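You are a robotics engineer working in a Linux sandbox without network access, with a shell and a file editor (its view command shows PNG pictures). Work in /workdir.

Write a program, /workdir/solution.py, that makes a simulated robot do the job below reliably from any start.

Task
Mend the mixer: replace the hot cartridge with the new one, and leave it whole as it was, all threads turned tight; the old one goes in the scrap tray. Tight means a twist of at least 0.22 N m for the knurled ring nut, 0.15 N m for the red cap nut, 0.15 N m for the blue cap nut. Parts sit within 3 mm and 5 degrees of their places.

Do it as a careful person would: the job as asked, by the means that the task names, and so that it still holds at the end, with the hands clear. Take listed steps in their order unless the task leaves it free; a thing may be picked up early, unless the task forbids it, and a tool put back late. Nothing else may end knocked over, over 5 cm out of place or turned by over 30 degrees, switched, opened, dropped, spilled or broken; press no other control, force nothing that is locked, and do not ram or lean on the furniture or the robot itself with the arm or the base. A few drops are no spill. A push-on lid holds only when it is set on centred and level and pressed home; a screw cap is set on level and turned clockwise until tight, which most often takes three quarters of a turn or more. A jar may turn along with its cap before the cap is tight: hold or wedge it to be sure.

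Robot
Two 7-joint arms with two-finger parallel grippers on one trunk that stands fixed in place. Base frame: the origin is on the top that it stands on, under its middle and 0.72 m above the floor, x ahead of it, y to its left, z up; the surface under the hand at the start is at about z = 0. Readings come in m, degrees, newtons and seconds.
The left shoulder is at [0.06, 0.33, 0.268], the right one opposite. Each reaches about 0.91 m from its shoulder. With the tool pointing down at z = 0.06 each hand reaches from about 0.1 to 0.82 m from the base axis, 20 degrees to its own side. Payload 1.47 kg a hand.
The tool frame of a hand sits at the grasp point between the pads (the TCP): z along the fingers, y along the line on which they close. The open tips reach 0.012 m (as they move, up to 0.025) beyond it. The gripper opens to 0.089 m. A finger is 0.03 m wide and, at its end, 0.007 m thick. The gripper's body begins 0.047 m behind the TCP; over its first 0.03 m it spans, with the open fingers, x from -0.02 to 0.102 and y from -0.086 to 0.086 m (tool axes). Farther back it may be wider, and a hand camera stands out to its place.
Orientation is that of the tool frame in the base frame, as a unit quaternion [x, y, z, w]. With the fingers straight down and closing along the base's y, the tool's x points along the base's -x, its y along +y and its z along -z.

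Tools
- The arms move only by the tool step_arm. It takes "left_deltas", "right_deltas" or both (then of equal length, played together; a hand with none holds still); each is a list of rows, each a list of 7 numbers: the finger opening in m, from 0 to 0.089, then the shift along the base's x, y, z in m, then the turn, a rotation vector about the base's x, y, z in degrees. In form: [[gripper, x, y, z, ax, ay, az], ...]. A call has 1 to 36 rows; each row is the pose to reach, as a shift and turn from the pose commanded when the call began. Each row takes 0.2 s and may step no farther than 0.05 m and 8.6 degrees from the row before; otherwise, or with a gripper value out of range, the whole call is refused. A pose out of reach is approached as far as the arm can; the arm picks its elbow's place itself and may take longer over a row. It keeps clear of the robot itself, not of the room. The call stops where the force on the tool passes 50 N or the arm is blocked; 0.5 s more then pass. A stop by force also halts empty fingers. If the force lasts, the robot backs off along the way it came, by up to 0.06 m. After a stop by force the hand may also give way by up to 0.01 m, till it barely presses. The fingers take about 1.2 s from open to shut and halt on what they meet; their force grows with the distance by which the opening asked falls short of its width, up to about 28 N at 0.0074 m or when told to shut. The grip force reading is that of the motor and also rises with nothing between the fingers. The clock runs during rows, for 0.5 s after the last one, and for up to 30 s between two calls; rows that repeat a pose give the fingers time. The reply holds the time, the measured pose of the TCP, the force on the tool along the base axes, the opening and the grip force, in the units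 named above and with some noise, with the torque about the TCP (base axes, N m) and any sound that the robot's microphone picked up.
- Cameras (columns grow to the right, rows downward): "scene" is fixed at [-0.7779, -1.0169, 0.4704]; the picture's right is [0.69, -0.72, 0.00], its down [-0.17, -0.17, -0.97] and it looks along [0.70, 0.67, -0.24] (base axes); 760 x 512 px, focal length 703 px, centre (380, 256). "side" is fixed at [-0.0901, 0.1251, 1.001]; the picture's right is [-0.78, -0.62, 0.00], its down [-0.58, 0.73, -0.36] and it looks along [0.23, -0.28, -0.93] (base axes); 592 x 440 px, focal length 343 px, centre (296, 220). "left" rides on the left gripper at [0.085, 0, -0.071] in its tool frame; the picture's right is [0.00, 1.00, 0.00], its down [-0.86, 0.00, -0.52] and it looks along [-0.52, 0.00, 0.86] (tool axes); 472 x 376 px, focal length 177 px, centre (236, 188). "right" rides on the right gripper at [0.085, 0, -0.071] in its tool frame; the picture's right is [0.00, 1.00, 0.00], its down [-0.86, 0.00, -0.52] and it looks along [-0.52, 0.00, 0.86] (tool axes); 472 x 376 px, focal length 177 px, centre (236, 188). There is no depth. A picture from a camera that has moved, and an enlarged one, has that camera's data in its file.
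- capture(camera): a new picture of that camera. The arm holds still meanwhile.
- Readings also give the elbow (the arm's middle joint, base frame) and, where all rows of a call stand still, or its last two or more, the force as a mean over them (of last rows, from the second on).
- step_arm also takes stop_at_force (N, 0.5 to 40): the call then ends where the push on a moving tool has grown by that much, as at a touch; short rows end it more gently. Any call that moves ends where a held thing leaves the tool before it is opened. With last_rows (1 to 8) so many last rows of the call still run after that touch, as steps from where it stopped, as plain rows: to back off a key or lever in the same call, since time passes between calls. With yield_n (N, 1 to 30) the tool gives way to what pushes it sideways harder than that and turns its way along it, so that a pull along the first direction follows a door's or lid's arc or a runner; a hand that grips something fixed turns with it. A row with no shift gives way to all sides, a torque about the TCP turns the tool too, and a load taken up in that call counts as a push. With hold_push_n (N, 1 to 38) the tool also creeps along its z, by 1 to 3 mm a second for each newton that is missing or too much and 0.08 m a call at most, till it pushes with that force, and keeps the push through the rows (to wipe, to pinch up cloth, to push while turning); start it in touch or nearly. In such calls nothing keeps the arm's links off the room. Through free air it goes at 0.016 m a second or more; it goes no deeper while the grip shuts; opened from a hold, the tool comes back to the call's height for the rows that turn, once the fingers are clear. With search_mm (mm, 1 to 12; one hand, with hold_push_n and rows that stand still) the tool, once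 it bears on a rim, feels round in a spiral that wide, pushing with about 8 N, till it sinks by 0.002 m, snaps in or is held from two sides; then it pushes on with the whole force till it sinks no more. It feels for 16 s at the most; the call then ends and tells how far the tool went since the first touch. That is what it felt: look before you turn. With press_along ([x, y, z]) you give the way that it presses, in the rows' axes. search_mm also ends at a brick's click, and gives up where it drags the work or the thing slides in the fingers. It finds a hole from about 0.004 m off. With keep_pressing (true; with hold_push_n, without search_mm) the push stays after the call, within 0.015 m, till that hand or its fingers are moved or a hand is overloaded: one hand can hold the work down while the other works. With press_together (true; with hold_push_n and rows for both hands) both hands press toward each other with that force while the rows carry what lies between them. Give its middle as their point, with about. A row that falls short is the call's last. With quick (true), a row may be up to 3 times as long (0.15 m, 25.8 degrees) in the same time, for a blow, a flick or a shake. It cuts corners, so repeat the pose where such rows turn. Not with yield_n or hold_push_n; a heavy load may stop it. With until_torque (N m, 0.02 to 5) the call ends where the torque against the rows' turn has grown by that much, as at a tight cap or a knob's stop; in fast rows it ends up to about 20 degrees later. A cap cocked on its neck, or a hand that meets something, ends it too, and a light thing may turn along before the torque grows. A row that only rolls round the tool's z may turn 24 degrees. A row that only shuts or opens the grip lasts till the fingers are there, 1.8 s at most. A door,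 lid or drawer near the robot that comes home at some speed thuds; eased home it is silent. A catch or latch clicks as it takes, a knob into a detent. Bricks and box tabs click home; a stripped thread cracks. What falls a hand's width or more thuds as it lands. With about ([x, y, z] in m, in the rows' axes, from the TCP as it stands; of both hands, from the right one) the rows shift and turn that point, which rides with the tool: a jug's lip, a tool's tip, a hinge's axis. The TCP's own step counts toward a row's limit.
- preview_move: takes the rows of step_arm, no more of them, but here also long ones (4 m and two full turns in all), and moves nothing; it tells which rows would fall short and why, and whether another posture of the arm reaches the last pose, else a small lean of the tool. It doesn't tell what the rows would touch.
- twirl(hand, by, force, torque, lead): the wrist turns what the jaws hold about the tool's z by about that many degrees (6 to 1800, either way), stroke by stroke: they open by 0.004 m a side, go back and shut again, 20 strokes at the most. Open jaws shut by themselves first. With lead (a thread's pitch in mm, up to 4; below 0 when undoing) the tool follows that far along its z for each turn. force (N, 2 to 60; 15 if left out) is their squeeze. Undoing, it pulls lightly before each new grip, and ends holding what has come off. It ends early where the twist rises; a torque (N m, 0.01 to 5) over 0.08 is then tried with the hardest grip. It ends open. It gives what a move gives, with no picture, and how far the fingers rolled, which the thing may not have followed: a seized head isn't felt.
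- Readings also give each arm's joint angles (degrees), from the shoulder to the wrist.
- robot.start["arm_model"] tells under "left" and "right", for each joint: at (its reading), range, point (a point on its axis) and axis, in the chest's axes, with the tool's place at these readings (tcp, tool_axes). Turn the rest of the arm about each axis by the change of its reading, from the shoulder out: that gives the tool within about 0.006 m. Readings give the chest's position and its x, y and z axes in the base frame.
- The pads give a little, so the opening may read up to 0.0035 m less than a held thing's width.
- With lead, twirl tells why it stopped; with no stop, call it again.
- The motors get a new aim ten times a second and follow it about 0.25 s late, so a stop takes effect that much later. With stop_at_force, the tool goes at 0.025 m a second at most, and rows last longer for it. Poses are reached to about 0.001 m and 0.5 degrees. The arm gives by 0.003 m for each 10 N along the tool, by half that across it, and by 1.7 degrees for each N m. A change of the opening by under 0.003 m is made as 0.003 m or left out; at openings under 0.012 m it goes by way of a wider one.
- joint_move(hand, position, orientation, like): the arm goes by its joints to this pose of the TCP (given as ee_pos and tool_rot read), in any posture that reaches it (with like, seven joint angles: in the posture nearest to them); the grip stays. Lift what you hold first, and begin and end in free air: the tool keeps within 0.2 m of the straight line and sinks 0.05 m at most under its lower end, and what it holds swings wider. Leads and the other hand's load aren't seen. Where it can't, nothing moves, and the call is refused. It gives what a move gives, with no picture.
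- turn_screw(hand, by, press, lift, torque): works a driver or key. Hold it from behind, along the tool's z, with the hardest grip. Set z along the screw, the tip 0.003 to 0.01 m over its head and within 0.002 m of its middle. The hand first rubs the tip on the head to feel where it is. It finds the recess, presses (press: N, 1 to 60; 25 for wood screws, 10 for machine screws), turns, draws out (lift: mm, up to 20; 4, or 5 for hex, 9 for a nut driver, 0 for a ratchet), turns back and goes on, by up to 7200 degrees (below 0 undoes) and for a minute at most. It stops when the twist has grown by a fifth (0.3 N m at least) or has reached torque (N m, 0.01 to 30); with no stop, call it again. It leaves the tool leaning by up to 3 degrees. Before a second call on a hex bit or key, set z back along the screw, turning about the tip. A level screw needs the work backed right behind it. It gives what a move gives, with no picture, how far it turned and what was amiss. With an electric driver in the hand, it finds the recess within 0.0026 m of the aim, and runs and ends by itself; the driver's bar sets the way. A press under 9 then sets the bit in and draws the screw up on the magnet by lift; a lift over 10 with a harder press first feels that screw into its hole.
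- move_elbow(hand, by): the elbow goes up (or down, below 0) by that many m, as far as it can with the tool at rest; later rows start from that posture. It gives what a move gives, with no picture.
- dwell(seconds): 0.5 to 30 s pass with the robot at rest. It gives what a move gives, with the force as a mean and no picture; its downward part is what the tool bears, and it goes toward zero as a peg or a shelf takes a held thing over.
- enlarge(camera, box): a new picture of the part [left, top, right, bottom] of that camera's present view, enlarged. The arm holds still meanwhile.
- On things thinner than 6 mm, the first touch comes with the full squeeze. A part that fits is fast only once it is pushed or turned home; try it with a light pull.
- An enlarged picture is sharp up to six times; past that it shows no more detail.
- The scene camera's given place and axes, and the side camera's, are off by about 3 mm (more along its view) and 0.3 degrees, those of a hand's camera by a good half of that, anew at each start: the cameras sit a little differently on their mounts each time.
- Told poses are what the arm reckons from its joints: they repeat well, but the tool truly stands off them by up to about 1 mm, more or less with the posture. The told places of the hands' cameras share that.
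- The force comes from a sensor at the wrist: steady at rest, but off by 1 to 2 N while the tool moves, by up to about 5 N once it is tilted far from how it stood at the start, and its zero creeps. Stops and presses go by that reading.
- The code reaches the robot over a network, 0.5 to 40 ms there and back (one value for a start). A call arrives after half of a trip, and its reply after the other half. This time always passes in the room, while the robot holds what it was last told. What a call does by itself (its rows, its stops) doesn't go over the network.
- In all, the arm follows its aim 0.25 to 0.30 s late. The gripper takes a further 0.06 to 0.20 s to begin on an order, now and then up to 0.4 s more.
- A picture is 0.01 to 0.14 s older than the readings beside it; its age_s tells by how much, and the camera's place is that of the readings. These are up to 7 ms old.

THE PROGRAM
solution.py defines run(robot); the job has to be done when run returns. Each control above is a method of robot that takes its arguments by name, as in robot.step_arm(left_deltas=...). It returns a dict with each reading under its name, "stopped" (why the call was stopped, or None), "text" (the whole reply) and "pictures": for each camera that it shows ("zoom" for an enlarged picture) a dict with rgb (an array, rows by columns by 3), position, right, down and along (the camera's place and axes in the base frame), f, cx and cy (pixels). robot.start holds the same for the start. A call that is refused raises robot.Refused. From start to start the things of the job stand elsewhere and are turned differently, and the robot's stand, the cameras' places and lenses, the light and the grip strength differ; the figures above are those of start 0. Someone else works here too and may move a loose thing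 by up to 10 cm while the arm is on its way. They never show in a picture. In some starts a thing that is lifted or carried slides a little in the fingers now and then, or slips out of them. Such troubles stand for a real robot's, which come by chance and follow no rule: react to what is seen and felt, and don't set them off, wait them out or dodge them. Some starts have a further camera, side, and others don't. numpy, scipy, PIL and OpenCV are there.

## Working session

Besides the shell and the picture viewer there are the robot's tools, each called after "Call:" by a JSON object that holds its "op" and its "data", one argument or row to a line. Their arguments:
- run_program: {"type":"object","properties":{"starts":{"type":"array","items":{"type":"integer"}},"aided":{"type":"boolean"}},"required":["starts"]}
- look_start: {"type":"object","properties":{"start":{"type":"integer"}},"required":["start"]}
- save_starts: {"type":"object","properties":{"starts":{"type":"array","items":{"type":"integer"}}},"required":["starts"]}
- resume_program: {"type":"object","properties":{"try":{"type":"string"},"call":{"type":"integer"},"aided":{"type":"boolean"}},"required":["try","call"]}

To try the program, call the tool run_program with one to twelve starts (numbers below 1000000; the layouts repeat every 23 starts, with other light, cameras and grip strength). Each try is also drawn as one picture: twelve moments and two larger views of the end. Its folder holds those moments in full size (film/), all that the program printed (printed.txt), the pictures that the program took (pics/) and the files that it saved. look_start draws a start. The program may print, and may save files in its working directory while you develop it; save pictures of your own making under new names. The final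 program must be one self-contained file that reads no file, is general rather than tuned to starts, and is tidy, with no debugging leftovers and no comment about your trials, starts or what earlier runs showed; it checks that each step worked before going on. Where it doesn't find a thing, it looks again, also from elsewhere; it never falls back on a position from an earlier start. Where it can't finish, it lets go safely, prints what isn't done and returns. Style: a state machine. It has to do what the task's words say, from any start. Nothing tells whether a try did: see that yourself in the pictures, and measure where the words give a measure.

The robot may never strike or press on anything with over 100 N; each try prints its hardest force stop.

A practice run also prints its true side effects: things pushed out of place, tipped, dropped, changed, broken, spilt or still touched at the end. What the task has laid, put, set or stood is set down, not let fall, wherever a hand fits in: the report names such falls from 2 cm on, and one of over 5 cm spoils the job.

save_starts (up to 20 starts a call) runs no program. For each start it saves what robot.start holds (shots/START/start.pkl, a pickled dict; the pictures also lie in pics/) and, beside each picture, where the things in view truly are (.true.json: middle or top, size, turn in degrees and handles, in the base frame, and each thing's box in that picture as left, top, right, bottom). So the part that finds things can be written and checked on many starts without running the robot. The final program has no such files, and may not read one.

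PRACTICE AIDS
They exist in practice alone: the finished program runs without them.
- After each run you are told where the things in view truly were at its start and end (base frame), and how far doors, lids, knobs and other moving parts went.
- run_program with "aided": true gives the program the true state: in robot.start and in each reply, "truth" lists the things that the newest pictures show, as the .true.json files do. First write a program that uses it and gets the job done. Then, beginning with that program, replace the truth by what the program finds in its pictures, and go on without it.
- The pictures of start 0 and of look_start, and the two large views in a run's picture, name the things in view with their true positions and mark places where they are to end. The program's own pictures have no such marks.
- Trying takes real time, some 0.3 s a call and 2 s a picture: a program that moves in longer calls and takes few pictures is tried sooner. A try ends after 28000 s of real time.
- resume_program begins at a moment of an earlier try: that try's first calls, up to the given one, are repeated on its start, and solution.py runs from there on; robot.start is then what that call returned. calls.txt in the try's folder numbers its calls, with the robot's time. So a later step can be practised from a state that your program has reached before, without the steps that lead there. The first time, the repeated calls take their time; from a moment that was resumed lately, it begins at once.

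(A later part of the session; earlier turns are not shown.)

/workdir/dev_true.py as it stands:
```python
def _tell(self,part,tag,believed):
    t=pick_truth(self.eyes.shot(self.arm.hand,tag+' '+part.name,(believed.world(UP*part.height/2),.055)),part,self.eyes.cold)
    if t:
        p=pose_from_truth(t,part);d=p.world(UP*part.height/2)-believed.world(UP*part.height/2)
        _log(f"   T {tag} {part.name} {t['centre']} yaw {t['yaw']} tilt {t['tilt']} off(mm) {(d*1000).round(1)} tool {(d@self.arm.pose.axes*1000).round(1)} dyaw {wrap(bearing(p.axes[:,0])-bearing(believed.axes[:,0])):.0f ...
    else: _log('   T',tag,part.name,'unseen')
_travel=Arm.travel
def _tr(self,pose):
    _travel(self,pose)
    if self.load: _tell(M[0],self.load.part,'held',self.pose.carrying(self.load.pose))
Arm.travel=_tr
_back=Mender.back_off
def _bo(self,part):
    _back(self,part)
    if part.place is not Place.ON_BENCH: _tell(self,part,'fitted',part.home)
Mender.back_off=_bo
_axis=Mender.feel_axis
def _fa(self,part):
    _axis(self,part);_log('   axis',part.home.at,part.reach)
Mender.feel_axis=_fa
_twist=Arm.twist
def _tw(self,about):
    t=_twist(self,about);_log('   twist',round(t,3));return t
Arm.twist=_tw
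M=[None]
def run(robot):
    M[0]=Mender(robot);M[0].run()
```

View /workdir/v/a.png

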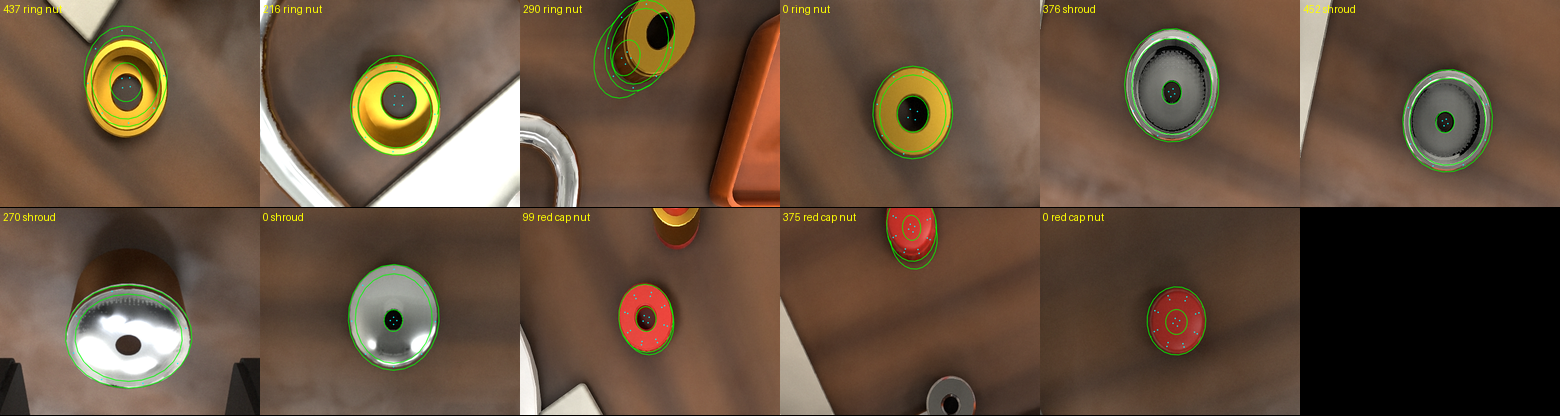

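```bash
cd /workdir && wc -l src/*.py && cat mk.sh && cat src/e_vision.py
```

```text
  135 src/a_geometry.py
  153 src/b_model.py
  347 src/c_arm.py
  240 src/d_parts.py
  258 src/e_vision.py
  144 src/f_eyes.py
  693 src/g_mender.py
 1970 total
#!/bin/bash
# mk.sh true|eyes|final [extra files]
cd /workdir; m=$1; shift
case $m in
 true) cat src/[a-d]_*.py eyes_true.py src/g_mender.py dev2.py dev_true.py "$@";;
 eyes) cat src/[a-g]_*.py dev2.py dev_eyes.py "$@";;
 final) cat src/[a-g]_*.py;;
esac > solution.py
# ------------------------------------------------------------------------- pictures and shapes

FAINT_EDGE = .04    # an edge of this strength counts half
SURE = .42          # a match that scores more is the thing

def ramp(value, none, full):
    return np.clip((value - none) / (full - none), 0, 1)


def colour_maps(tone):
    """How much each pixel looks like each material. Its tone is the log of its colour over a grey."""
    red, blue, light = tone[..., 0] - tone[..., 1], tone[..., 2] - tone[..., 1], tone.max(axis=-1)
    warm, purple = red - blue, red + blue
    grey = ramp(np.hypot(red, blue), .17, .1)
    return {"red": ramp(purple, .3, .5) * ramp(red, .2, .4),
            "blue": ramp(warm, -.25, -.55),
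            "brass": ramp(purple, -.15, -.4) * ramp(red, 0, .1),
            "green": ramp(purple, -.1, -.2) * ramp(red, .1, 0),
            "orange": ramp(red, .38, .48) * ramp(np.abs(purple - .25), .4, .25),
            "wood": ramp(warm, .1, .18) * ramp(red, .55, .4) * ramp(np.abs(purple - .1), .3, .2),
            "chrome": grey * ramp(light, -1.4, -.9),
            "white": grey * ramp(light, -.7, -.35),
            "slate": grey * ramp(light, -.2, -.5),
            "dark": ramp(light, -.7, -1.2)}


def line(start, end, count=6):
    return np.linspace(vec(start), vec(end), count + 1)


def circle(middle, radius, count=24):
    angles = np.linspace(0, 2 * np.pi, count + 1)
    return middle + radius * np.column_stack([np.cos(angles), np.sin(angles), 0 * angles])


def rectangle(size, height):
    corners = np.array([(1, 1, 0), (-1, 1, 0), (-1, -1, 0), (1, -1, 0), (1, 1, 0)]) * vec(size[:2], 0) / 2 + UP * height
    return np.vstack([line(a, b)[:-1] for a, b in zip(corners, corners[1:])] + [corners[:1]])


def grid(reach, step):
    """Level shifts, step apart, that cover a square."""
    ticks = np.arange(-round(reach / step), round(reach / step) + 1) * step
    return np.array([(x, y, 0) for x in ticks for y in ticks])


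def in_sight(points, eye, solids, far=.08):
    """Which points have none of the solids in front of them."""
    rays = points[:, None] + unit(eye - points)[:, None] * np.linspace(0, far ** .5, 14)[:, None] ** 2
    return np.min([solid.distance(rays).min(axis=1) for solid in solids] + [np.ones(len(points))], axis=0) > -.0004


class Marks:
    """What a thing looks like in its own frame: strokes along its edges, and points of known colours.

    Those that its own solids hide from the eye are left out.
    """

    def __init__(self, edges, patches, eye=UP, solids=()):
        strokes = np.vstack([np.stack([edge[:-1], edge[1:]], axis=1) for edge in edges])
        self.strokes = strokes[in_sight(strokes.mean(axis=1), eye, solids)]
        self.patches = {}
        for colour, points in patches:
            points = points[in_sight(points, eye, solids)]
            if len(points):
                self.patches[colour] = np.vstack([self.patches.get(colour, points[:0]), points])


class Picture:
    def __init__(self, shot, grey, offset):
        lens = np.array([[shot["f"], 0, shot["cx"] - .5], [0, shot["f"], shot["cy"] - .5], [0, 0, 1]])
        self.view = lens @ np.array([shot["right"], shot["down"], shot["along"]])
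        self.eye, self.focal_length = vec(shot["position"]) + offset, shot["f"]
        self.tone = np.log(cv2.GaussianBlur(np.float32(shot["rgb"]), (0, 0), .7) / np.float32(grey) + .03)
        self.colours, self.edge_maps = colour_maps(self.tone), {}

    def project(self, points):
        rays = np.float32((points - self.eye) @ self.view.T)
        return rays[..., :2] / np.maximum(rays[..., 2:], 1e-3)

    def sample(self, image, points):
        """The values of an image at a table of points; 0 outside it."""
        return cv2.remap(image, self.project(points), None, cv2.INTER_LINEAR)

    def edges(self, blur):
        """For each pixel a vector as long as its edge is clear (up to 1), at twice that edge's angle."""
        blur = 2 ** (round(2 * np.log2(max(blur, .7))) / 2)
        if blur not in self.edge_maps:
            down, right = np.gradient(cv2.GaussianBlur(self.tone, (0, 0), blur) * np.float32(blur), axis=(0, 1))
            xx, yy, xy = ((a * b).mean(axis=-1) for a, b in ((right, right), (down, down), (right, down)))
            nearby = cv2.dilate(xx + yy, np.ones((2 * round(1.5 * blur) + 1,) * 2))
            self.edge_maps[blur] = np.dstack([yy - xx, -2 * xy]) / (nearby + FAINT_EDGE ** 2)[..., None]
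        return self.edge_maps[blur]

    def match(self, marks, pose, shifts, step):
        """How well, from 0 to 1, both the edges and the colours of a thing are seen at each shift."""
        strokes, shifts = pose.world(marks.strokes), shifts[:, None]
        right, down = np.diff(self.project(strokes), axis=1)[:, 0].T
        lengths = np.hypot(right, down) + 1e-6
        wanted = np.column_stack([right ** 2 - down ** 2, 2 * right * down]) / (lengths * lengths.sum())[:, None]
        blur = step / 2 * self.focal_length / length(pose.at - self.eye)
        edges = np.einsum("snk,nk->s", self.sample(self.edges(blur), strokes.mean(axis=1) + shifts), wanted)
        colours = [self.sample(self.colours[colour], pose.world(points) + shifts).mean(axis=1)
                   for colour, points in marks.patches.items()]
        return np.sqrt(np.maximum(edges, .01) * np.exp(np.log(np.maximum(colours, .01)).mean(axis=0)))


@dataclass(frozen=True)
class Sighting:
    score: float
    pose: Pose

    @property
    def sure(self):
        """Its pose, if there is no doubt about it."""
        return self.pose if self.score > SURE else None


def best_of(sightings):
    return max(sightings, key=lambda sighting: sighting.score, default=Sighting(0.0, None))


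def fit(pictures, shape, poses, reach, step):
    """The best match of a shape within reach of any of the poses. shape(eye, up) gives its marks."""
    shifts, sightings = grid(reach, step), []
    for pose in poses:
        scores = [picture.match(shape(pose.local(picture.eye), pose.axes[2]), pose, shifts, step) for picture in pictures]
        scores = np.linalg.norm(scores, ord=4, axis=0)
        sightings.append(Sighting(scores.max(), pose.moved(shifts[scores.argmax()])))
    return best_of(sightings)


def refine(pictures, shape, pose, step, radius=None, pivot=np.zeros(3)):
    """Makes a match finer and finer. A thing that reaches out to a radius is also turned."""
    while True:
        yaws = np.degrees(step / radius) * np.arange(-2, 3) if radius else [0]
        sighting = fit(pictures, shape, [pose.turned(UP * yaw, pose.world(pivot)) for yaw in yaws], 2 * step, step)
        pose, step = sighting.pose, step / 2
        if step < .00015:
            return sighting


@dataclass(frozen=True)
class Look:
    bands: list                 # (top, radius, colour), from the foot up
    holes: tuple = (0, 0)       # the radii of the holes in its foot and its top
    inner: tuple = ()           # the radius and the height of a hole that is seen through its open foot

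    @property
    def colour(self):
        return self.bands[-1][2]


LOOKS = {
    "red cap nut": Look([(.0145, .012, "red")], (.0044, 0)),
    "lever": Look([(.0175, .014, "chrome")], (.0045, .0045)),
    "shroud": Look([(.0325, .023, "chrome")], (.0195, .0047), (.0056, .033)),
    "ring nut": Look([(.0255, .019, "brass")], (.0158, .0077), (.0083, .023)),
    "old cartridge": Look([(.008, .01, None), (.037, .01, "green"), (.047, .007, None), (.078, .004, "green")]),
    "new cartridge": Look([(.008, .01, "red"), (.037, .01, "brass"), (.047, .007, "red"), (.078, .004, "brass")]),
}


def rod_lines(part, eye, offsets):
    """Lines along a lever's rod, so far from its axis as the eye sees it."""
    across = unit(np.cross(vec(1, 0, 0), eye - UP * ROD_HEIGHT))
    return [line((part.radius + .003, 0, ROD_HEIGHT), (part.rod, 0, ROD_HEIGHT), 10) + across * offset
            for offset in offsets]


def rod_shape(lever, eye, up):
    """A chrome rod shows streaks of light along its length."""
    lines = rod_lines(lever, eye, np.linspace(-.0025, .0025, 5))
    return Marks(lines, [("chrome", lines[2])])


def hole_rims(part, eye):
    """The rims of the holes that the eye sees, all drawn on the end that faces it."""
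    look, from_top = LOOKS[part.name], int(eye[2] > 0)
    if abs(unit(eye)[2]) < .3 or not look.holes[from_top]:
        return []
    rims = [circle(UP * part.height * from_top, look.holes[from_top])]
    if look.inner and not from_top:
        radius, height = look.inner
        rims.append(eye + (circle(UP * height, radius) - eye) * eye[2] / (eye[2] - height))
    return [rim for rim in rims if length(rim[:, :2]).max() < look.holes[from_top] + .0001]


def part_shape(part, eye, up):
    """The upright sides of a chrome part mirror the bench, so they are not looked for."""
    look = LOOKS[part.name]
    edges, patches, solids, bottom, toward = [], [], [], 0.0, bearing(eye)
    for top, radius, colour in look.bands:
        solids.append(Cylinder(UP * bottom, UP * top, radius))
        mirror = colour == "chrome" and abs(up[2]) > .7
        for height, outward, hole in zip((bottom, top), (-1, 1), look.holes):
            if not mirror or outward * up[2] > 0:
                edges.append(circle(UP * height, radius))
            if outward * unit(eye)[2] > .3 and (colour != "chrome" or mirror):
                rings = [(hole + radius) / 2] + [ring for ring in (.25 * radius, .8 * radius) if ring > hole]
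                patches += [(colour, circle(UP * height, ring, 8)) for ring in rings]
        if not mirror:
            side = line(UP * bottom, UP * top)
            edges += [side + heading(toward + angle) * radius for angle in (-90, 90)]
            if length(unit(eye)[:2]) > .35:
                patches += [(colour, side[1:-1] + heading(toward + angle) * radius) for angle in (-25, 0, 25)]
        bottom = top
    for rim in hole_rims(part, eye):
        edges.append(rim)
        if np.ptp(rim[:, 0]) < part.radius:
            patches.append(("dark", (rim[::6] + 2 * rim[1:].mean(axis=0)) / 3))
    if part.rod:
        edges += rod_lines(part, eye, (-.0025, .0025))
        patches.append(("chrome", rod_lines(part, eye, [0])[0] + UP * ROD_RADIUS / 2))
    return Marks(edges, [patch for patch in patches if patch[0]], eye, solids)


def mixer_shape(eye, up):
    caps = [vec(0, y, CAP_TOP - .002) for y in (0, -VALVE_SPACING)]
    middle = vec(0, -VALVE_SPACING / 2, 0)
    return Marks([middle + rectangle(PLATE_SIZE, PLATE_SIZE[2])] + [circle(cap - UP * .003, .012, 12) for cap in caps],
                 [("red", circle(caps[0], .006, 6)), ("blue", circle(caps[1], .006, 6)),
                  ("white", middle + rectangle(PLATE_SIZE - .03, PLATE_SIZE[2]))])


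def tray_shape(eye, up):
    rim = TRAY_SIZE[2]
    beyond = eye + (rectangle(TRAY_SIZE + .012, rim) - eye) * eye[2] / (eye[2] - rim)
    return Marks([rectangle(TRAY_SIZE - .003, rim), rectangle(TRAY_SIZE - .007, 0)],
                 [("orange", rectangle(TRAY_SIZE - .014, rim)), ("wood", beyond)],
                 eye, [box(UP * rim / 2, TRAY_SIZE - (.007, .007, 0))])


def rack_shape(eye, up):
    cups = [circle(vec(0, y, CUP_TOP), CUP_RADIUS - .001, 12) for y in CUP_PLACES]
    return Marks([rectangle(RACK_SIZE, RACK_SIZE[2])] + cups,
                 [("slate", rectangle(RACK_SIZE - .014, RACK_SIZE[2])), ("wood", rectangle(RACK_SIZE + .03, 0))])


def leaflet_shape(eye, up):
    half, slope = vec(0, LEAFLET_WIDTH / 2, 0), vec(LEAFLET_LEAN, 0, LEAFLET_HEIGHT) / 2
    front = line(-half, half, 20)
    ends = [line(half * side, half * side + slope, 12) for side in (-1, 1)]
    beside = [line(half * side, half * side + slope * (1, 1, side * eye[1] < half[1]), 20) for side in (-1.06, 1.06)]
    return Marks([front] + 2 * ends,
                 [("white", points * (1, .95, 1)) for points in ends + [front + slope * .08]]
                 + [("wood", points) for points in beside + [front - vec(.012, 0, 0)]])


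def resting_poses(part, floor):
    """The ways in which a part can rest on a floor, with its middle over a point."""
    yaws = range(0, 360, 10 if part.rod else 15)
    if part.rod:
        return [standing(floor, yaw) for yaw in yaws]
    upturned = [Pose(floor + UP * part.height, turn(vec(180, 0, 0)))] if part.steady else []
    return [standing(floor)] + upturned + [laid(part, floor, vec(1, 0, 0), yaw, 90) for yaw in yaws]
```

```bash
cd /workdir && cat src/f_eyes.py && cat dev_eyes.py && cat dev2.py
```

```text
# -------------------------------------------------------------------------------------- the eyes

PALM = np.s_[-31:-4, 150:320]   # where a hand's camera sees the grey of its own gripper
TILE = .04


class Eyes:
    """Finds things in the pictures of the hands' cameras."""

    def __init__(self, rig):
        self.rig = rig
        self.greys, self.overviews = {}, {}
        self.offsets = {hand: np.zeros(3) for hand in SIDE}     # of a camera from its told place, in the tool's axes
        self.floors = {}                                        # the poses and sizes of low, flat things
        self.gauge = None                                       # the tool's axes when it last saw the valve

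    def picture(self, arm, shot):
        return Picture(shot, self.greys[arm.hand], arm.pose.axes @ self.offsets[arm.hand])

    def close_up(self, arm, point, reach):
        """An enlarged picture of what lies within reach of a point."""
        overview, tool = self.overviews[arm.hand]
        point, size = tool.world(arm.pose.local(point)), np.array(overview.tone.shape[1::-1])
        span = overview.project(point + np.vstack([np.eye(3), -np.eye(3)]) * reach)
        half = size * min(.5, (np.ptp(span, axis=0) / size).max() / 2)
        middle = np.clip(span.mean(axis=0), half, size - half)
        reply = self.rig.call("enlarge", camera=arm.hand, box=[round(x) for x in vec(middle - half, middle + half)])
        return self.picture(arm, reply["pictures"]["zoom"])

    def survey(self):
        """Where the mixer, the tray, the leaflet and the rack stand, seen from high above."""
        for hand, arm in self.rig.arms.items():
            shot = self.rig.call("capture", camera=hand)["pictures"][hand]
            self.greys.setdefault(hand, np.median(shot["rgb"][PALM], axis=(0, 1)))
            self.overviews[hand] = self.picture(arm, shot), arm.pose
        mixer = self.find(mixer_shape, range(-30, 31, 6), .008, .15, vec(0, -VALVE_SPACING / 2, 0))
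        tray = self.find(tray_shape, range(0, 180, 12), .01, .085)
        leaflet = self.find(leaflet_shape, range(-48, 49, 4), .012, .25)
        rack = self.find(rack_shape, range(0, 180, 10), .008, .09)
        self.floors = {"plate": (mixer and mixer.moved(mixer.axes[:, 1] * -VALVE_SPACING / 2), PLATE_SIZE),
                       "tray": (tray, vec(TRAY_SIZE[:2], TRAY_FLOOR)), "rack": (rack, RACK_SIZE)}
        return mixer, tray, leaflet, rack

    def find(self, shape, yaws, step, radius, middle=np.zeros(3)):
        """The pose of a big thing anywhere on the bench, or None."""
        poses = [standing(vec(.24, y, 0), yaw) for y in (-.42, 0, .42) for yaw in yaws]
        rough = fit([overview for overview, _ in self.overviews.values()], shape, poses, .22, step).pose
        pictures = [self.close_up(arm, rough.world(middle), radius + .03) for arm in self.rig.arms.values()]
        return refine(pictures, shape, rough, step, radius, middle).sure

    def mixer(self, arm, rough, cap):
        """The mixer's pose from near by: its yaw by the whole, its place by the cap on the hot valve."""
        middle = vec(0, -VALVE_SPACING / 2, 0)
        whole = refine([self.close_up(arm, rough.world(middle), .17)], mixer_shape, rough, .004, .15, middle).pose
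        picture = self.close_up(arm, whole.world(UP * CAP_TOP), .04)
        found = refine([picture], partial(part_shape, cap), whole.raised(cap.seat), .003).sure
        self.gauge = arm.pose.axes
        return found and found.raised(-cap.seat)

    def correct(self, arm, error):
        """Takes into account how far the valve truly is from where the arm's camera showed it."""
        self.offsets[arm.hand] = self.offsets[arm.hand] + error @ self.gauge

    def tray(self, arm, rough):
        picture = self.close_up(arm, rough.at, .2)
        rough = fit([picture], tray_shape, [rough.turned(UP * yaw, rough.at) for yaw in range(0, 180, 12)], .12, .01).pose
        tray = refine([picture], tray_shape, rough, .008, .085).sure
        self.floors["tray"] = tray, self.floors["tray"][1]
        return tray

    def in_tray(self, part, arm, tray):
        """Whether enough of a part's colour is seen inside the tray."""
        picture, shifts = self.close_up(arm, tray.at, .1), grid(TRAY_SIZE[1] / 2, .001)
        inside = tray.world(shifts[np.abs(shifts[:, 0]) < TRAY_SIZE[0] / 2] + UP * TRAY_SIZE[2] / 2)
        return picture.sample(picture.colours[LOOKS[part.name].colour], inside[None]).sum() > 250

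    def floor(self, point):
        """The point under a point on which a part would rest there."""
        tops = [size[2] for pose, size in self.floors.values()
                if pose and np.all(np.abs(pose.local(point))[:2] < size[:2] / 2 + .005)]
        return vec(point[:2], max(tops, default=0))

    def part_picture(self, part, arm, middle):
        return self.close_up(arm, middle, max(part.height / 2, part.rod, part.radius) + .025)

    def locate(self, part, arm, point):
        """The best sighting of a part that rests with its middle near a point, and not behind anything."""
        middle, shape, floor = UP * part.height / 2, partial(part_shape, part), self.floor(point)
        picture = self.part_picture(part, arm, floor + middle)
        rough = [fit([picture], shape, [pose], TILE / 2, .0025) for pose in resting_poses(part, floor)]
        upright = [sighting for sighting in rough if not part.rod and abs(sighting.pose.axes[2, 2]) > .7]
        sightings = []
        for sighting in upright + sorted(rough[len(upright):], key=lambda sighting: -sighting.score)[:4]:
            pose, ray = sighting.pose, picture.eye - sighting.pose.world(middle)
            pose = pose.moved(ray / ray[2] * (self.floor(pose.world(middle)) - floor)[2])
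            radius = part.rod or (max(part.height / 2, part.radius) if abs(pose.axes[2, 2]) < .7 else None)
            sightings.append(refine([picture], shape, pose, .002, radius, middle))
        middles = np.array([sighting.pose.world(middle) for sighting in sightings])
        return best_of(compress(sightings, in_sight(middles, picture.eye, self.screens("mixer", "neck", "leaflet"), .15)))

    def screens(self, *names):
        return [solid for name in names for solid in self.rig.solids[name]]

    def still_there(self, part, arm):
        """Whether a part is where it was last seen, as far as the fingers let the camera see it."""
        picture = self.part_picture(part, arm, part.pose.world(UP * part.height / 2))
        sighting = refine([picture], partial(part_shape, part), part.pose, .003)
        return sighting.score > SURE * .6 and sighting.pose.apart(part.pose) < .008

    def spot(self, part, arm, point, reach):
        """Looks for a part within reach of a point. Tells its pose, or None."""
        picture, shape = self.close_up(arm, point * (1, 1, 0), reach), partial(part_shape, part)
        colour, tiles = picture.colours[LOOKS[part.name].colour], grid(reach, TILE) + vec(point[:2], part.radius)
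        tiles = tiles[in_sight(tiles, picture.eye, self.screens("leaflet", "walls"), .3)]
        tiles = tiles[picture.sample(colour, tiles[:, None] + grid(TILE, .002)).max(axis=1) > .7]
        rough = [fit([picture], shape, resting_poses(part, self.floor(tile)), TILE / 2, .004) for tile in tiles]
        tried, best = [], best_of([])
        for sighting in sorted(rough, key=lambda sighting: -sighting.score):
            middle = sighting.pose.world(UP * part.height / 2)
            if sighting.score < SURE / 6 or len(tried) == 5 or best.score > 1.4 * SURE:
                break
            apart = all(length((middle - other)[:2]) > TILE / 2 for other in tried)
            if apart and in_sight(middle[None], picture.eye, self.screens("mixer", "neck"), .15)[0]:
                tried.append(middle)
                best = best_of([best, self.locate(part, arm, middle)])
        return best.sure

    def rod_yaw(self, lever, arm):
        """The way that the rod of the lever on the valve points, or None."""
        picture = self.close_up(arm, lever.home.world(vec(lever.rod / 2, 0, ROD_HEIGHT)), .05)
        shape = partial(rod_shape, lever)
        poses = [lever.home.turned(UP * yaw, lever.home.at) for yaw in range(-40, 41, 2)]
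        pose = refine([picture], shape, fit([picture], shape, poses, .002, .001).pose, .0006, lever.rod / 2,
                      vec(lever.rod * .7, 0, 0)).sure
        return pose and bearing(pose.axes[:, 0])

    def bare_spots(self):
        """The places where the bench was seen to be bare."""
        spots = np.array([(x, y, 0) for x in np.arange(.16, .44, .02) for y in np.arange(-.6, .6, .02)])
        bare = [overview.sample(overview.colours["wood"], spots[:, None] + grid(.02, .004)).mean(axis=1)
                for overview, _ in self.overviews.values()]
        return spots[np.max(bare, axis=0) > .9]


import json as _json
_TAG=['']
_NAMES={'red cap nut':'red cap nut','lever':'tap lever','shroud':'chrome shroud','ring nut':'knurled ring nut','old cartridge':'hot cartridge','new cartridge':'new cartridge'}
_call2=Rig.call
_TRUTH=[None]
def _pics(self,control,**k):
    r=_call2(self,control,**k)
    if control in('capture','enlarge'):
        _TRUTH[0]=r.get('truth');e=M[0].eyes;a=self.arms.get(k['camera'])
        open('looks.jsonl','a').write(_json.dumps(dict(n=self.n,cam=k['camera'],zoom=control=='enlarge',tag=_TAG[0],truth=r.get('truth'),grey=np.array(e.greys.get(k['camera'],0)).tolist(),offset=(a.pose.axes@e.offsets[a.hand]).tolist() if a else 0))+'\n')
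    return r
Rig.call=_pics
def _show(p): return f"{p.at} x{bearing(p.axes[:,0]):.1f} z{p.axes[:,2].round(2)}" if isinstance(p,Pose) else str(p)
def _eye(name):
    f=getattr(Eyes,name)
    def g(self,*a):
        part=next((x for x in a if isinstance(x,Part)),None)
        _TAG[0]=name+(' '+part.name if part else '')
        r=f(self,*a);ex=''
        if part and _TRUTH[0]:
            ts=[t for t in _TRUTH[0] if t['name']==_NAMES[part.name]]
            ref=r.world(vec(.022 if part.rod else 0,0,part.height/2)) if isinstance(r,Pose) and name!='mixer' else part.home.at
            if ts:
                t=min(ts,key=lambda t:length(vec(t['centre'])-ref));ex=f"TRUE {t['centre']} yaw {t['yaw']} tilt {t['tilt']} err {((ref-t['centre'])*1000).round(1)}"
        _log('   E',name,part.name if part else '',[_show(x) for x in r] if isinstance(r,tuple) else _show(r),'score %.2f'%_SCORE[0],ex)
        return r
    setattr(Eyes,name,g)
for _n in('survey','mixer','tray','in_tray','locate','spot','rod_yaw','correct'): _eye(_n)
_SCORE=[0];_sure=Sighting.sure.fget
def _su(s): _SCORE[0]=s.score;return _sure(s)
Sighting.sure=property(_su)
_axis=Mender.feel_axis
def _fa(self,part):
    _axis(self,part);_log('   axis',part.home.at,part.reach)
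Mender.feel_axis=_fa
_twist=Arm.twist
def _tw(self,about):
    t=_twist(self,about);_log('   twist',round(t,3));return t
Arm.twist=_tw
M=[None]
def run(robot):
    M[0]=Mender(robot);M[0].run()
import time as _time
np.set_printoptions(precision=4,suppress=True,linewidth=200)
_say=print
def _log(*a): open('log.txt','a').write(' '.join(map(str,a))+'\n')
def print(*a):
    _log('!!',*a);_say(*a)
_call=Rig.call
def _logged(self,control,**k):
    self.n=getattr(self,'n',0)+1
    try: r=_call(self,control,**k)
    except Declined as e:
        _log(f'  #{self.n} DECLINED',str(e)[:150]);raise
    if control in('step_arm','joint_move','dwell'):
        h=k.get('hand') or ('left' if 'left_deltas' in k else 'right')
        rows=k.get(h+'_deltas',[])
        opt={a[:6]:b for a,b in k.items() if a in('stop_at_force','until_torque','hold_push_n','search_mm')}
        ex=[l[:200] for l in r['text'].split('\n') if not l.startswith(('left','right','time','chest','stopped','truth'))]
        _log(f"  #{self.n} {control[:5]}{len(rows) or ''} {h[0]} t={r['time']} p={r[h+'_ee_pos']} F={r[h+'_ft_force']} Mz={r[h+'_moment'][2]} o={r[h+'_opening']} g={r[h+'_finger_force']} q={[round(x) for x in r[h+'_joint angles']]} {opt or ''} {r['stopped'] or ''} {ex or ''}")
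    return r
Rig.call=_logged
def _wrap(name):
    f=getattr(Mender,name)
    def g(self):
        _log(f"@ {name} {self.part.name if self.jobs else ''} call {getattr(self.rig,'n',0)} t={self.rig.reading['time']} cpu={_time.process_time():.0f}")
        return f(self)
    setattr(Mender,name,g)
for _s in State:
    if _s.name not in('DONE','NEXT_JOB'): _wrap(_s.name.lower())
```

```bash
cd /workdir && cat src/g_mender.py | head -360
```

```text
# ---------------------------------------------------------------------------- the state machine

SAFE_HEIGHT = .40
UNSEEN = [Block([(UP * .3, UP), (vec(.15, 0, 0), vec(-1, 0, 0))]),
          *(Block([(edge, -edge)]) for edge in (vec(.61, 0, 0), vec(0, .56, 0), vec(0, -.65, 0)))]
BEHIND, ASIDE = vec(-160, 25, 0, 70, 0, 85), vec(-20, -30, 0, 110, 0, 100)     # joints 1 to 6 of an idle arm
HOVER = .05
ELBOW_ROOM = .04        # kept free round a part that is set aside
MOST_TURNS, MOST_SETBACKS = 7, 8


class State(enum.Enum):
    SURVEY = enum.auto()
    NEXT_JOB = enum.auto()
    GAUGE = enum.auto()
    UNSCREW = enum.auto()
    LIFT_OFF = enum.auto()
    SET_DOWN = enum.auto()
    SCRAP = enum.auto()
    PICK_UP = enum.auto()
    MAKE_ROOM = enum.auto()
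    FIT = enum.auto()
    TIGHTEN = enum.auto()
    ALIGN = enum.auto()
    SEARCH = enum.auto()
    RECOVER = enum.auto()
    WITHDRAW = enum.auto()
    DONE = enum.auto()


class Goal(enum.Enum):
    READY = "stand ready"
    GAUGED = "feel for"
    ASIDE = "take off"
    SCRAPPED = "scrap"
    MOVED = "clear away"
    FITTED = "fit"
    ALIGNED = "straighten"


def ready_pose(arm):
    """High over the bench, with a view of the half on the arm's side."""
    return Pose(vec(.25, -.25 * SIDE[arm.hand], SAFE_HEIGHT), attitude(0))


class Mender:
    """Works through a list of jobs. Each state is the method of that name and tells the next state."""

    def __init__(self, robot):
        self.rig = Rig(robot)
        self.eyes = Eyes(self.rig)
        self.parts = cap, lever, shroud, ring_nut, old, new = make_parts()
        self.jobs = [(Goal.READY, new), (Goal.GAUGED, cap),
                     *((Goal.ASIDE, part) for part in (cap, lever, shroud, ring_nut)), (Goal.SCRAPPED, old),
                     *((Goal.FITTED, part) for part in (new, ring_nut, shroud, lever)),
                     (Goal.ALIGNED, lever), (Goal.FITTED, cap), (Goal.ALIGNED, lever)]
        self.worker = self.arm = self.rig.arms["right"]    # the arm for the valves, and the one now at work
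        self.mixer = self.tray = self.work_zone = None
        self.setbacks = 0

    def run(self):
        state = State.SURVEY
        while state is not State.DONE:
            try:
                state = getattr(self, state.name.lower())()
            except Setback as setback:
                print(f"{state.name}: {setback}")
                self.setbacks += 1
                state = State.DONE if state is State.WITHDRAW else State.RECOVER
        for goal, part in self.jobs:
            print(f"Not done: {goal.value} the {part.name}, which is {part.place.value}.")
        if not self.jobs:
            print("The mixer is mended.")

    @property
    def goal(self):
        return self.jobs[0][0]

    @property
    def part(self):
        return self.jobs[0][1]

    def note(self, part, place, pose=None):
        """Keeps track of where a part is, and of the room that it takes up there."""
        part.place, part.pose = place, pose or part.pose
        self.rig.solids[part.name] = [] if place in (Place.IN_HAND, Place.LOST) else part.solids(part.pose)

    def place_mixer(self, mixer):
        self.mixer = mixer
        self.rig.solids.update(mixer=mixer_solids(mixer), neck=[neck_solid(mixer)], walls=bench_limits(mixer))
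        for part in self.parts:
            part.home = mixer.carrying(standing(UP * part.seat, 180 if part.rod else 0))
        for part in self.parts[:-1]:
            self.note(part, part.place, part.home)

    def job_done(self):
        self.jobs.pop(0)
        self.setbacks = 0
        for arm in self.rig.arms.values():
            arm.shunned.clear()
        return State.NEXT_JOB

    # States

    def survey(self):
        for arm in self.rig.arms.values():
            arm.go(Pose(vec(arm.aim.at[:2], SAFE_HEIGHT), arm.aim.axes))
        self.rig.solids["unseen"] = UNSEEN
        for arm in self.rig.arms.values():
            arm.travel(ready_pose(arm).moved(vec(.03, .05 * SIDE[arm.hand], 0) * self.setbacks))
            arm.stowed = False
        mixer, self.tray, leaflet, rack = self.eyes.survey()
        if not (mixer and self.tray and leaflet):
            raise Setback("the mixer, the tray and the leaflet are not all to be seen")
        self.rig.solids.update(unseen=[], tray=tray_solids(self.tray), leaflet=[leaflet_solid(leaflet)],
                               rack=rack_solids(rack) if rack else [])
        self.place_mixer(mixer)
        cap, new, middle = self.parts[0], self.parts[-1], mixer.world(vec(0, -VALVE_SPACING / 2, 0))
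        near, self.worker = sorted(self.rig.arms.values(), key=lambda arm: length(shoulder(arm.hand) - middle))
        sighting = self.eyes.spot(new, near, near.aim.at, .4) or self.eyes.spot(new, self.worker, self.worker.aim.at, .4)
        self.note(new, Place.ON_BENCH if sighting else Place.LOST, sighting or standing(vec(.25, middle[1], 0)))
        self.engage(self.worker)
        self.go_and_view(mixer.world(UP * CAP_TOP), .2)
        mixer = self.eyes.mixer(self.worker, mixer, cap)
        if not mixer:
            raise self.unseen("hot valve")
        self.place_mixer(mixer)
        self.plan_work()
        return State.NEXT_JOB

    def next_job(self):
        if not self.jobs:
            return State.WITHDRAW
        goal, part = self.jobs[0]
        if part.place is Place.LOST:
            return State.SEARCH
        if part.place is Place.ON_BENCH:
            settled = goal is Goal.ASIDE or goal is Goal.READY and self.stands_ready(part)
            return self.job_done() if settled else State.PICK_UP
        if part.place is Place.IN_HAND:
            return State.SCRAP if goal is Goal.SCRAPPED else State.SET_DOWN
        if part.place is Place.IN_TRAY:
            return self.job_done()
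        if goal is Goal.GAUGED:
            return State.GAUGE
        if goal is Goal.ALIGNED:
            return State.ALIGN
        if goal is Goal.FITTED and part.tight and part.place is Place.ON_VALVE:
            return State.TIGHTEN
        return State.UNSCREW if part.place is Place.SCREWED else State.LIFT_OFF

    def gauge(self):
        """Finds the valve by touch, which is finer than by sight, and corrects the camera by that."""
        cap, arm = self.part, self.worker
        self.come_to_valve(cap)
        self.feel_axis(cap)
        arm.let_go(cap.ease)
        self.back_off(cap)
        error = (cap.home.at - self.mixer.at) * (1, 1, 0)
        self.eyes.correct(arm, error)
        self.place_mixer(self.mixer.moved(error))
        self.plan_work()
        return self.job_done()

    def unscrew(self):
        part, reach = self.part, self.part.reach
        self.come_to_valve(part)
        if not part.undone:
            self.feel_axis(part)
        if part.undone > 360 * MOST_TURNS:
            raise Setback(f"the {part.name} does not come off its thread")
        for _ in range(int(np.ceil((150 if part.undone else 900) / (reach.high - reach.low)))):
            self.regrip(part, reach.low)
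            self.turn(part, reach.high)
            part.undone += reach.high - reach.low
        return State.LIFT_OFF

    def lift_off(self):
        part, arm = self.part, self.worker
        self.come_to_valve(part)
        self.regrip(part, part.reach.middle, part.loose)
        if part.proud:
            self.press_home(part)
            arm.let_go(part.ease)
            part.proud = 0.0
            self.note(part, Place.ON_VALVE, part.home)
            return State.LIFT_OFF
        start = arm.aim
        if part.place is Place.SCREWED and arm.glide(start.raised(.006), .002, stop_at_force=6):
            arm.let_go(part.ease)
            return State.UNSCREW
        arm.load = Load(part, start.inverse().carrying(part.loose), part.width, part.gape)
        self.note(part, Place.IN_HAND)
        if not arm.work(UP * .005, lambda gain, push: gain > .002 and push < 3):
            arm.let_go(part.ease)
            self.note(part, Place.ON_VALVE)
            raise Setback(f"the {part.name} sits fast")
        arm.go(start.moved(part.lifted.at - part.loose.at), .008)
        return State.NEXT_JOB

    def set_down(self):
        part = self.part
        self.park()
        self.look_at(part)
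        return self.job_done() if self.goal is Goal.MOVED else State.NEXT_JOB

    def scrap(self):
        part, arm = self.part, self.arm
        self.go_and_view(self.tray.at, .3)
        tray = self.eyes.tray(arm, self.tray)
        if not tray:
            raise self.unseen("tray")
        self.tray, self.rig.solids["tray"] = tray, tray_solids(tray)
        side = arm.load.pose.inverse().axes[:, 0] * (1, 1, 0)
        beds = [laid(part, self.tray.world(UP * TRAY_FLOOR) - heading(yaw) * shift, side, yaw, lean)
                for lean in (75, 68, 60, 52, 45, 0) for yaw in range(0, 360, 15) for shift in (0, .007, .014)]
        beds = [bed for bed in beds if np.all(np.abs(self.tray.local(bed.at))[:2] < TRAY_SIZE[:2] / 2 - .016)]
        best = arm.easiest([self.way_down(arm, bed) for bed in beds], arm.load.width + .009,
                           costs=np.array([bed.axes[2, 2] / 40 for bed in beds]))
        if best is None:
            return State.SET_DOWN
        self.put(beds[best])
        self.note(part, Place.IN_TRAY, beds[best])
        arm.go(arm.aim.raised(HOVER + TRAY_SIZE[2]))
        self.go_and_view(tray.at, .22)
        if not self.eyes.in_tray(part, arm, tray):
            self.note(part, Place.LOST)
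            raise self.unseen(part.name)
        return State.NEXT_JOB

    def pick_up(self):
        part = self.part
        arm = self.picker(part)
        if not arm:
            return State.MAKE_ROOM
        self.engage(arm)
        self.look_at(part)
        pick = self.plan_pick(part, arm, part.pose)
        if not pick:
            return State.NEXT_JOB
        pose = part.pose.carrying(pick.grip)
        arm.set_grip(pick.gape)
        with arm.attempt(pose):
            arm.travel(pose.moved(pick.back))
            if not self.eyes.still_there(part, arm):
                raise Setback(f"the {part.name} has moved")
            if arm.feel_toward(pose, force=5) > .003:
                raise Setback(f"the fingers met something on their way to the {part.name}")
            arm.set_grip(0)
            if not arm.holds(pick.width):
                raise Setback(f"the fingers did not close on the {part.name}")
        arm.load = Load(part, pick.grip.inverse(), pick.width, pick.gape)
        self.note(part, Place.IN_HAND)
        if pick.slide.any():
            arm.go(pose.moved(pick.slide), .004)
        arm.go(pose.moved(pick.slide + pick.back), .01)
        return State.FIT if self.goal is Goal.FITTED and pick.use is Use.FIT else State.NEXT_JOB

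    def make_room(self):
        """Has a neighbour that keeps the hands from a part cleared away."""
        part = self.part
        for other in self.neighbours(part):
            solids = self.rig.solids.pop(other.name)
            helps = self.picker(part)
            self.rig.solids[other.name] = solids
            if helps and self.picker(other):
                self.jobs.insert(0, (Goal.MOVED, other))
                return State.NEXT_JOB
        for arm in self.rig.arms.values():
            arm.shunned.clear()
        self.note(part, Place.LOST)
        raise Setback(f"neither hand gets at the {part.name}")

    def fit(self):
        part, arm = self.part, self.worker
        grip = part.grip(part.reach.middle, part.reach.tilt)
        arm.load = Load(part, grip.inverse(), part.width, part.gape)
        seated = part.loose.carrying(grip)
        arm.travel(part.lifted.carrying(grip))
        for _ in range(4):
            if arm.feel_toward(seated.raised(-.003)) < .003 + part.leeway:
                break
            arm.play([(arm.aim, 0)] * 2, hold_push_n=8, search_mm=4, press_along=(-UP).tolist())
            seated = Pose(vec(arm.pose.at[:2], seated.at[2]), seated.axes)
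        else:
            arm.go(Pose(vec(arm.aim.at[:2], part.lifted.carrying(grip).at[2]), arm.aim.axes), .008)
            raise Setback(f"the {part.name} does not go onto its seat")
        if not part.tight:
            self.press_home(part)
        arm.let_go(part.ease)
        self.note(part, Place.ON_VALVE, part.home)
        if part.tight:
            return State.TIGHTEN
        self.back_off(part)
        return self.job_done()

    def tighten(self):
        part, arm = self.part, self.worker
        self.come_to_valve(part)
        turned = self.screw_home(part)
        self.note(part, Place.SCREWED)
        self.back_off(part)
        if turned < .5 * part.undone:
            part.undone = 1.0
            raise Setback(f"the {part.name} has jammed on its thread")
        part.undone = 0.0
        return self.job_done()

    def align(self):
        lever, cap = self.part, self.parts[0]
        for attempt in range(5):
            self.go_and_view(lever.home.world(vec(lever.rod / 3, 0, ROD_HEIGHT)), .2)
            yaw = self.eyes.rod_yaw(lever, self.worker)
            if yaw is None:
                raise self.unseen("rod of the lever")
            askew = wrap(yaw - bearing(lever.home.axes[:, 0]))
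            if abs(askew) < (3.5 if cap.place is Place.SCREWED else 2):
                if attempt and cap.place is Place.SCREWED:
                    self.note(cap, Place.ON_VALVE)
                    self.jobs.append((Goal.FITTED, cap))
                return self.job_done()
            self.come_to_valve(lever)
            self.regrip(lever, lever.reach.middle)
            self.turn(lever, lever.reach.middle - np.clip(askew, -15, 15))
            self.worker.let_go(lever.ease)
            self.back_off(lever)
        raise Setback("the lever does not stay straight")

    def search(self):
        """Looks for a lost part: near where it was last, and then all over the bench."""
        part = self.part
        last = vec(part.pose.at[:2], 0)
        near = [last + heading(yaw) * shift for shift in (0, .15) for yaw in range(0, 360 if shift else 1, 90)]
        far = [self.mixer.world(vec(x, y - VALVE_SPACING / 2, 0)) for x in (0, .22, .44) for y in np.linspace(-.54, .54, 5)]
        for points in (near, sorted(far, key=lambda point: length(point - last))):
            for arm in (self.arm, self.arm.other):
                self.engage(arm)
                for point in points:
                    try:
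                        self.go_and_view(point, .3)
                    except Setback:
                        continue
                    sighting = self.eyes.spot(part, arm, point, .16)
                    if sighting:
                        self.note(part, self.place_of(sighting), sighting)
                        for other in self.neighbours(part):
                            self.note(other, other.place, self.eyes.spot(other, arm, other.pose.at, .08))
                        return State.NEXT_JOB
        self.setbacks = MOST_SETBACKS
        raise Setback(f"the {part.name} is nowhere to be seen")

    def recover(self):
        arm = self.arm
        if self.work_zone is None:
            return State.SURVEY if self.setbacks <= 2 else State.DONE
        if arm.load and not arm.holds(arm.load.width):
            part, last = arm.load.part, arm.pose.carrying(arm.load.pose)
            arm.let_go(arm.load.gape)
            self.note(part, Place.LOST, last)
            if length((last.at - part.home.at)[:2]) < .006:
```

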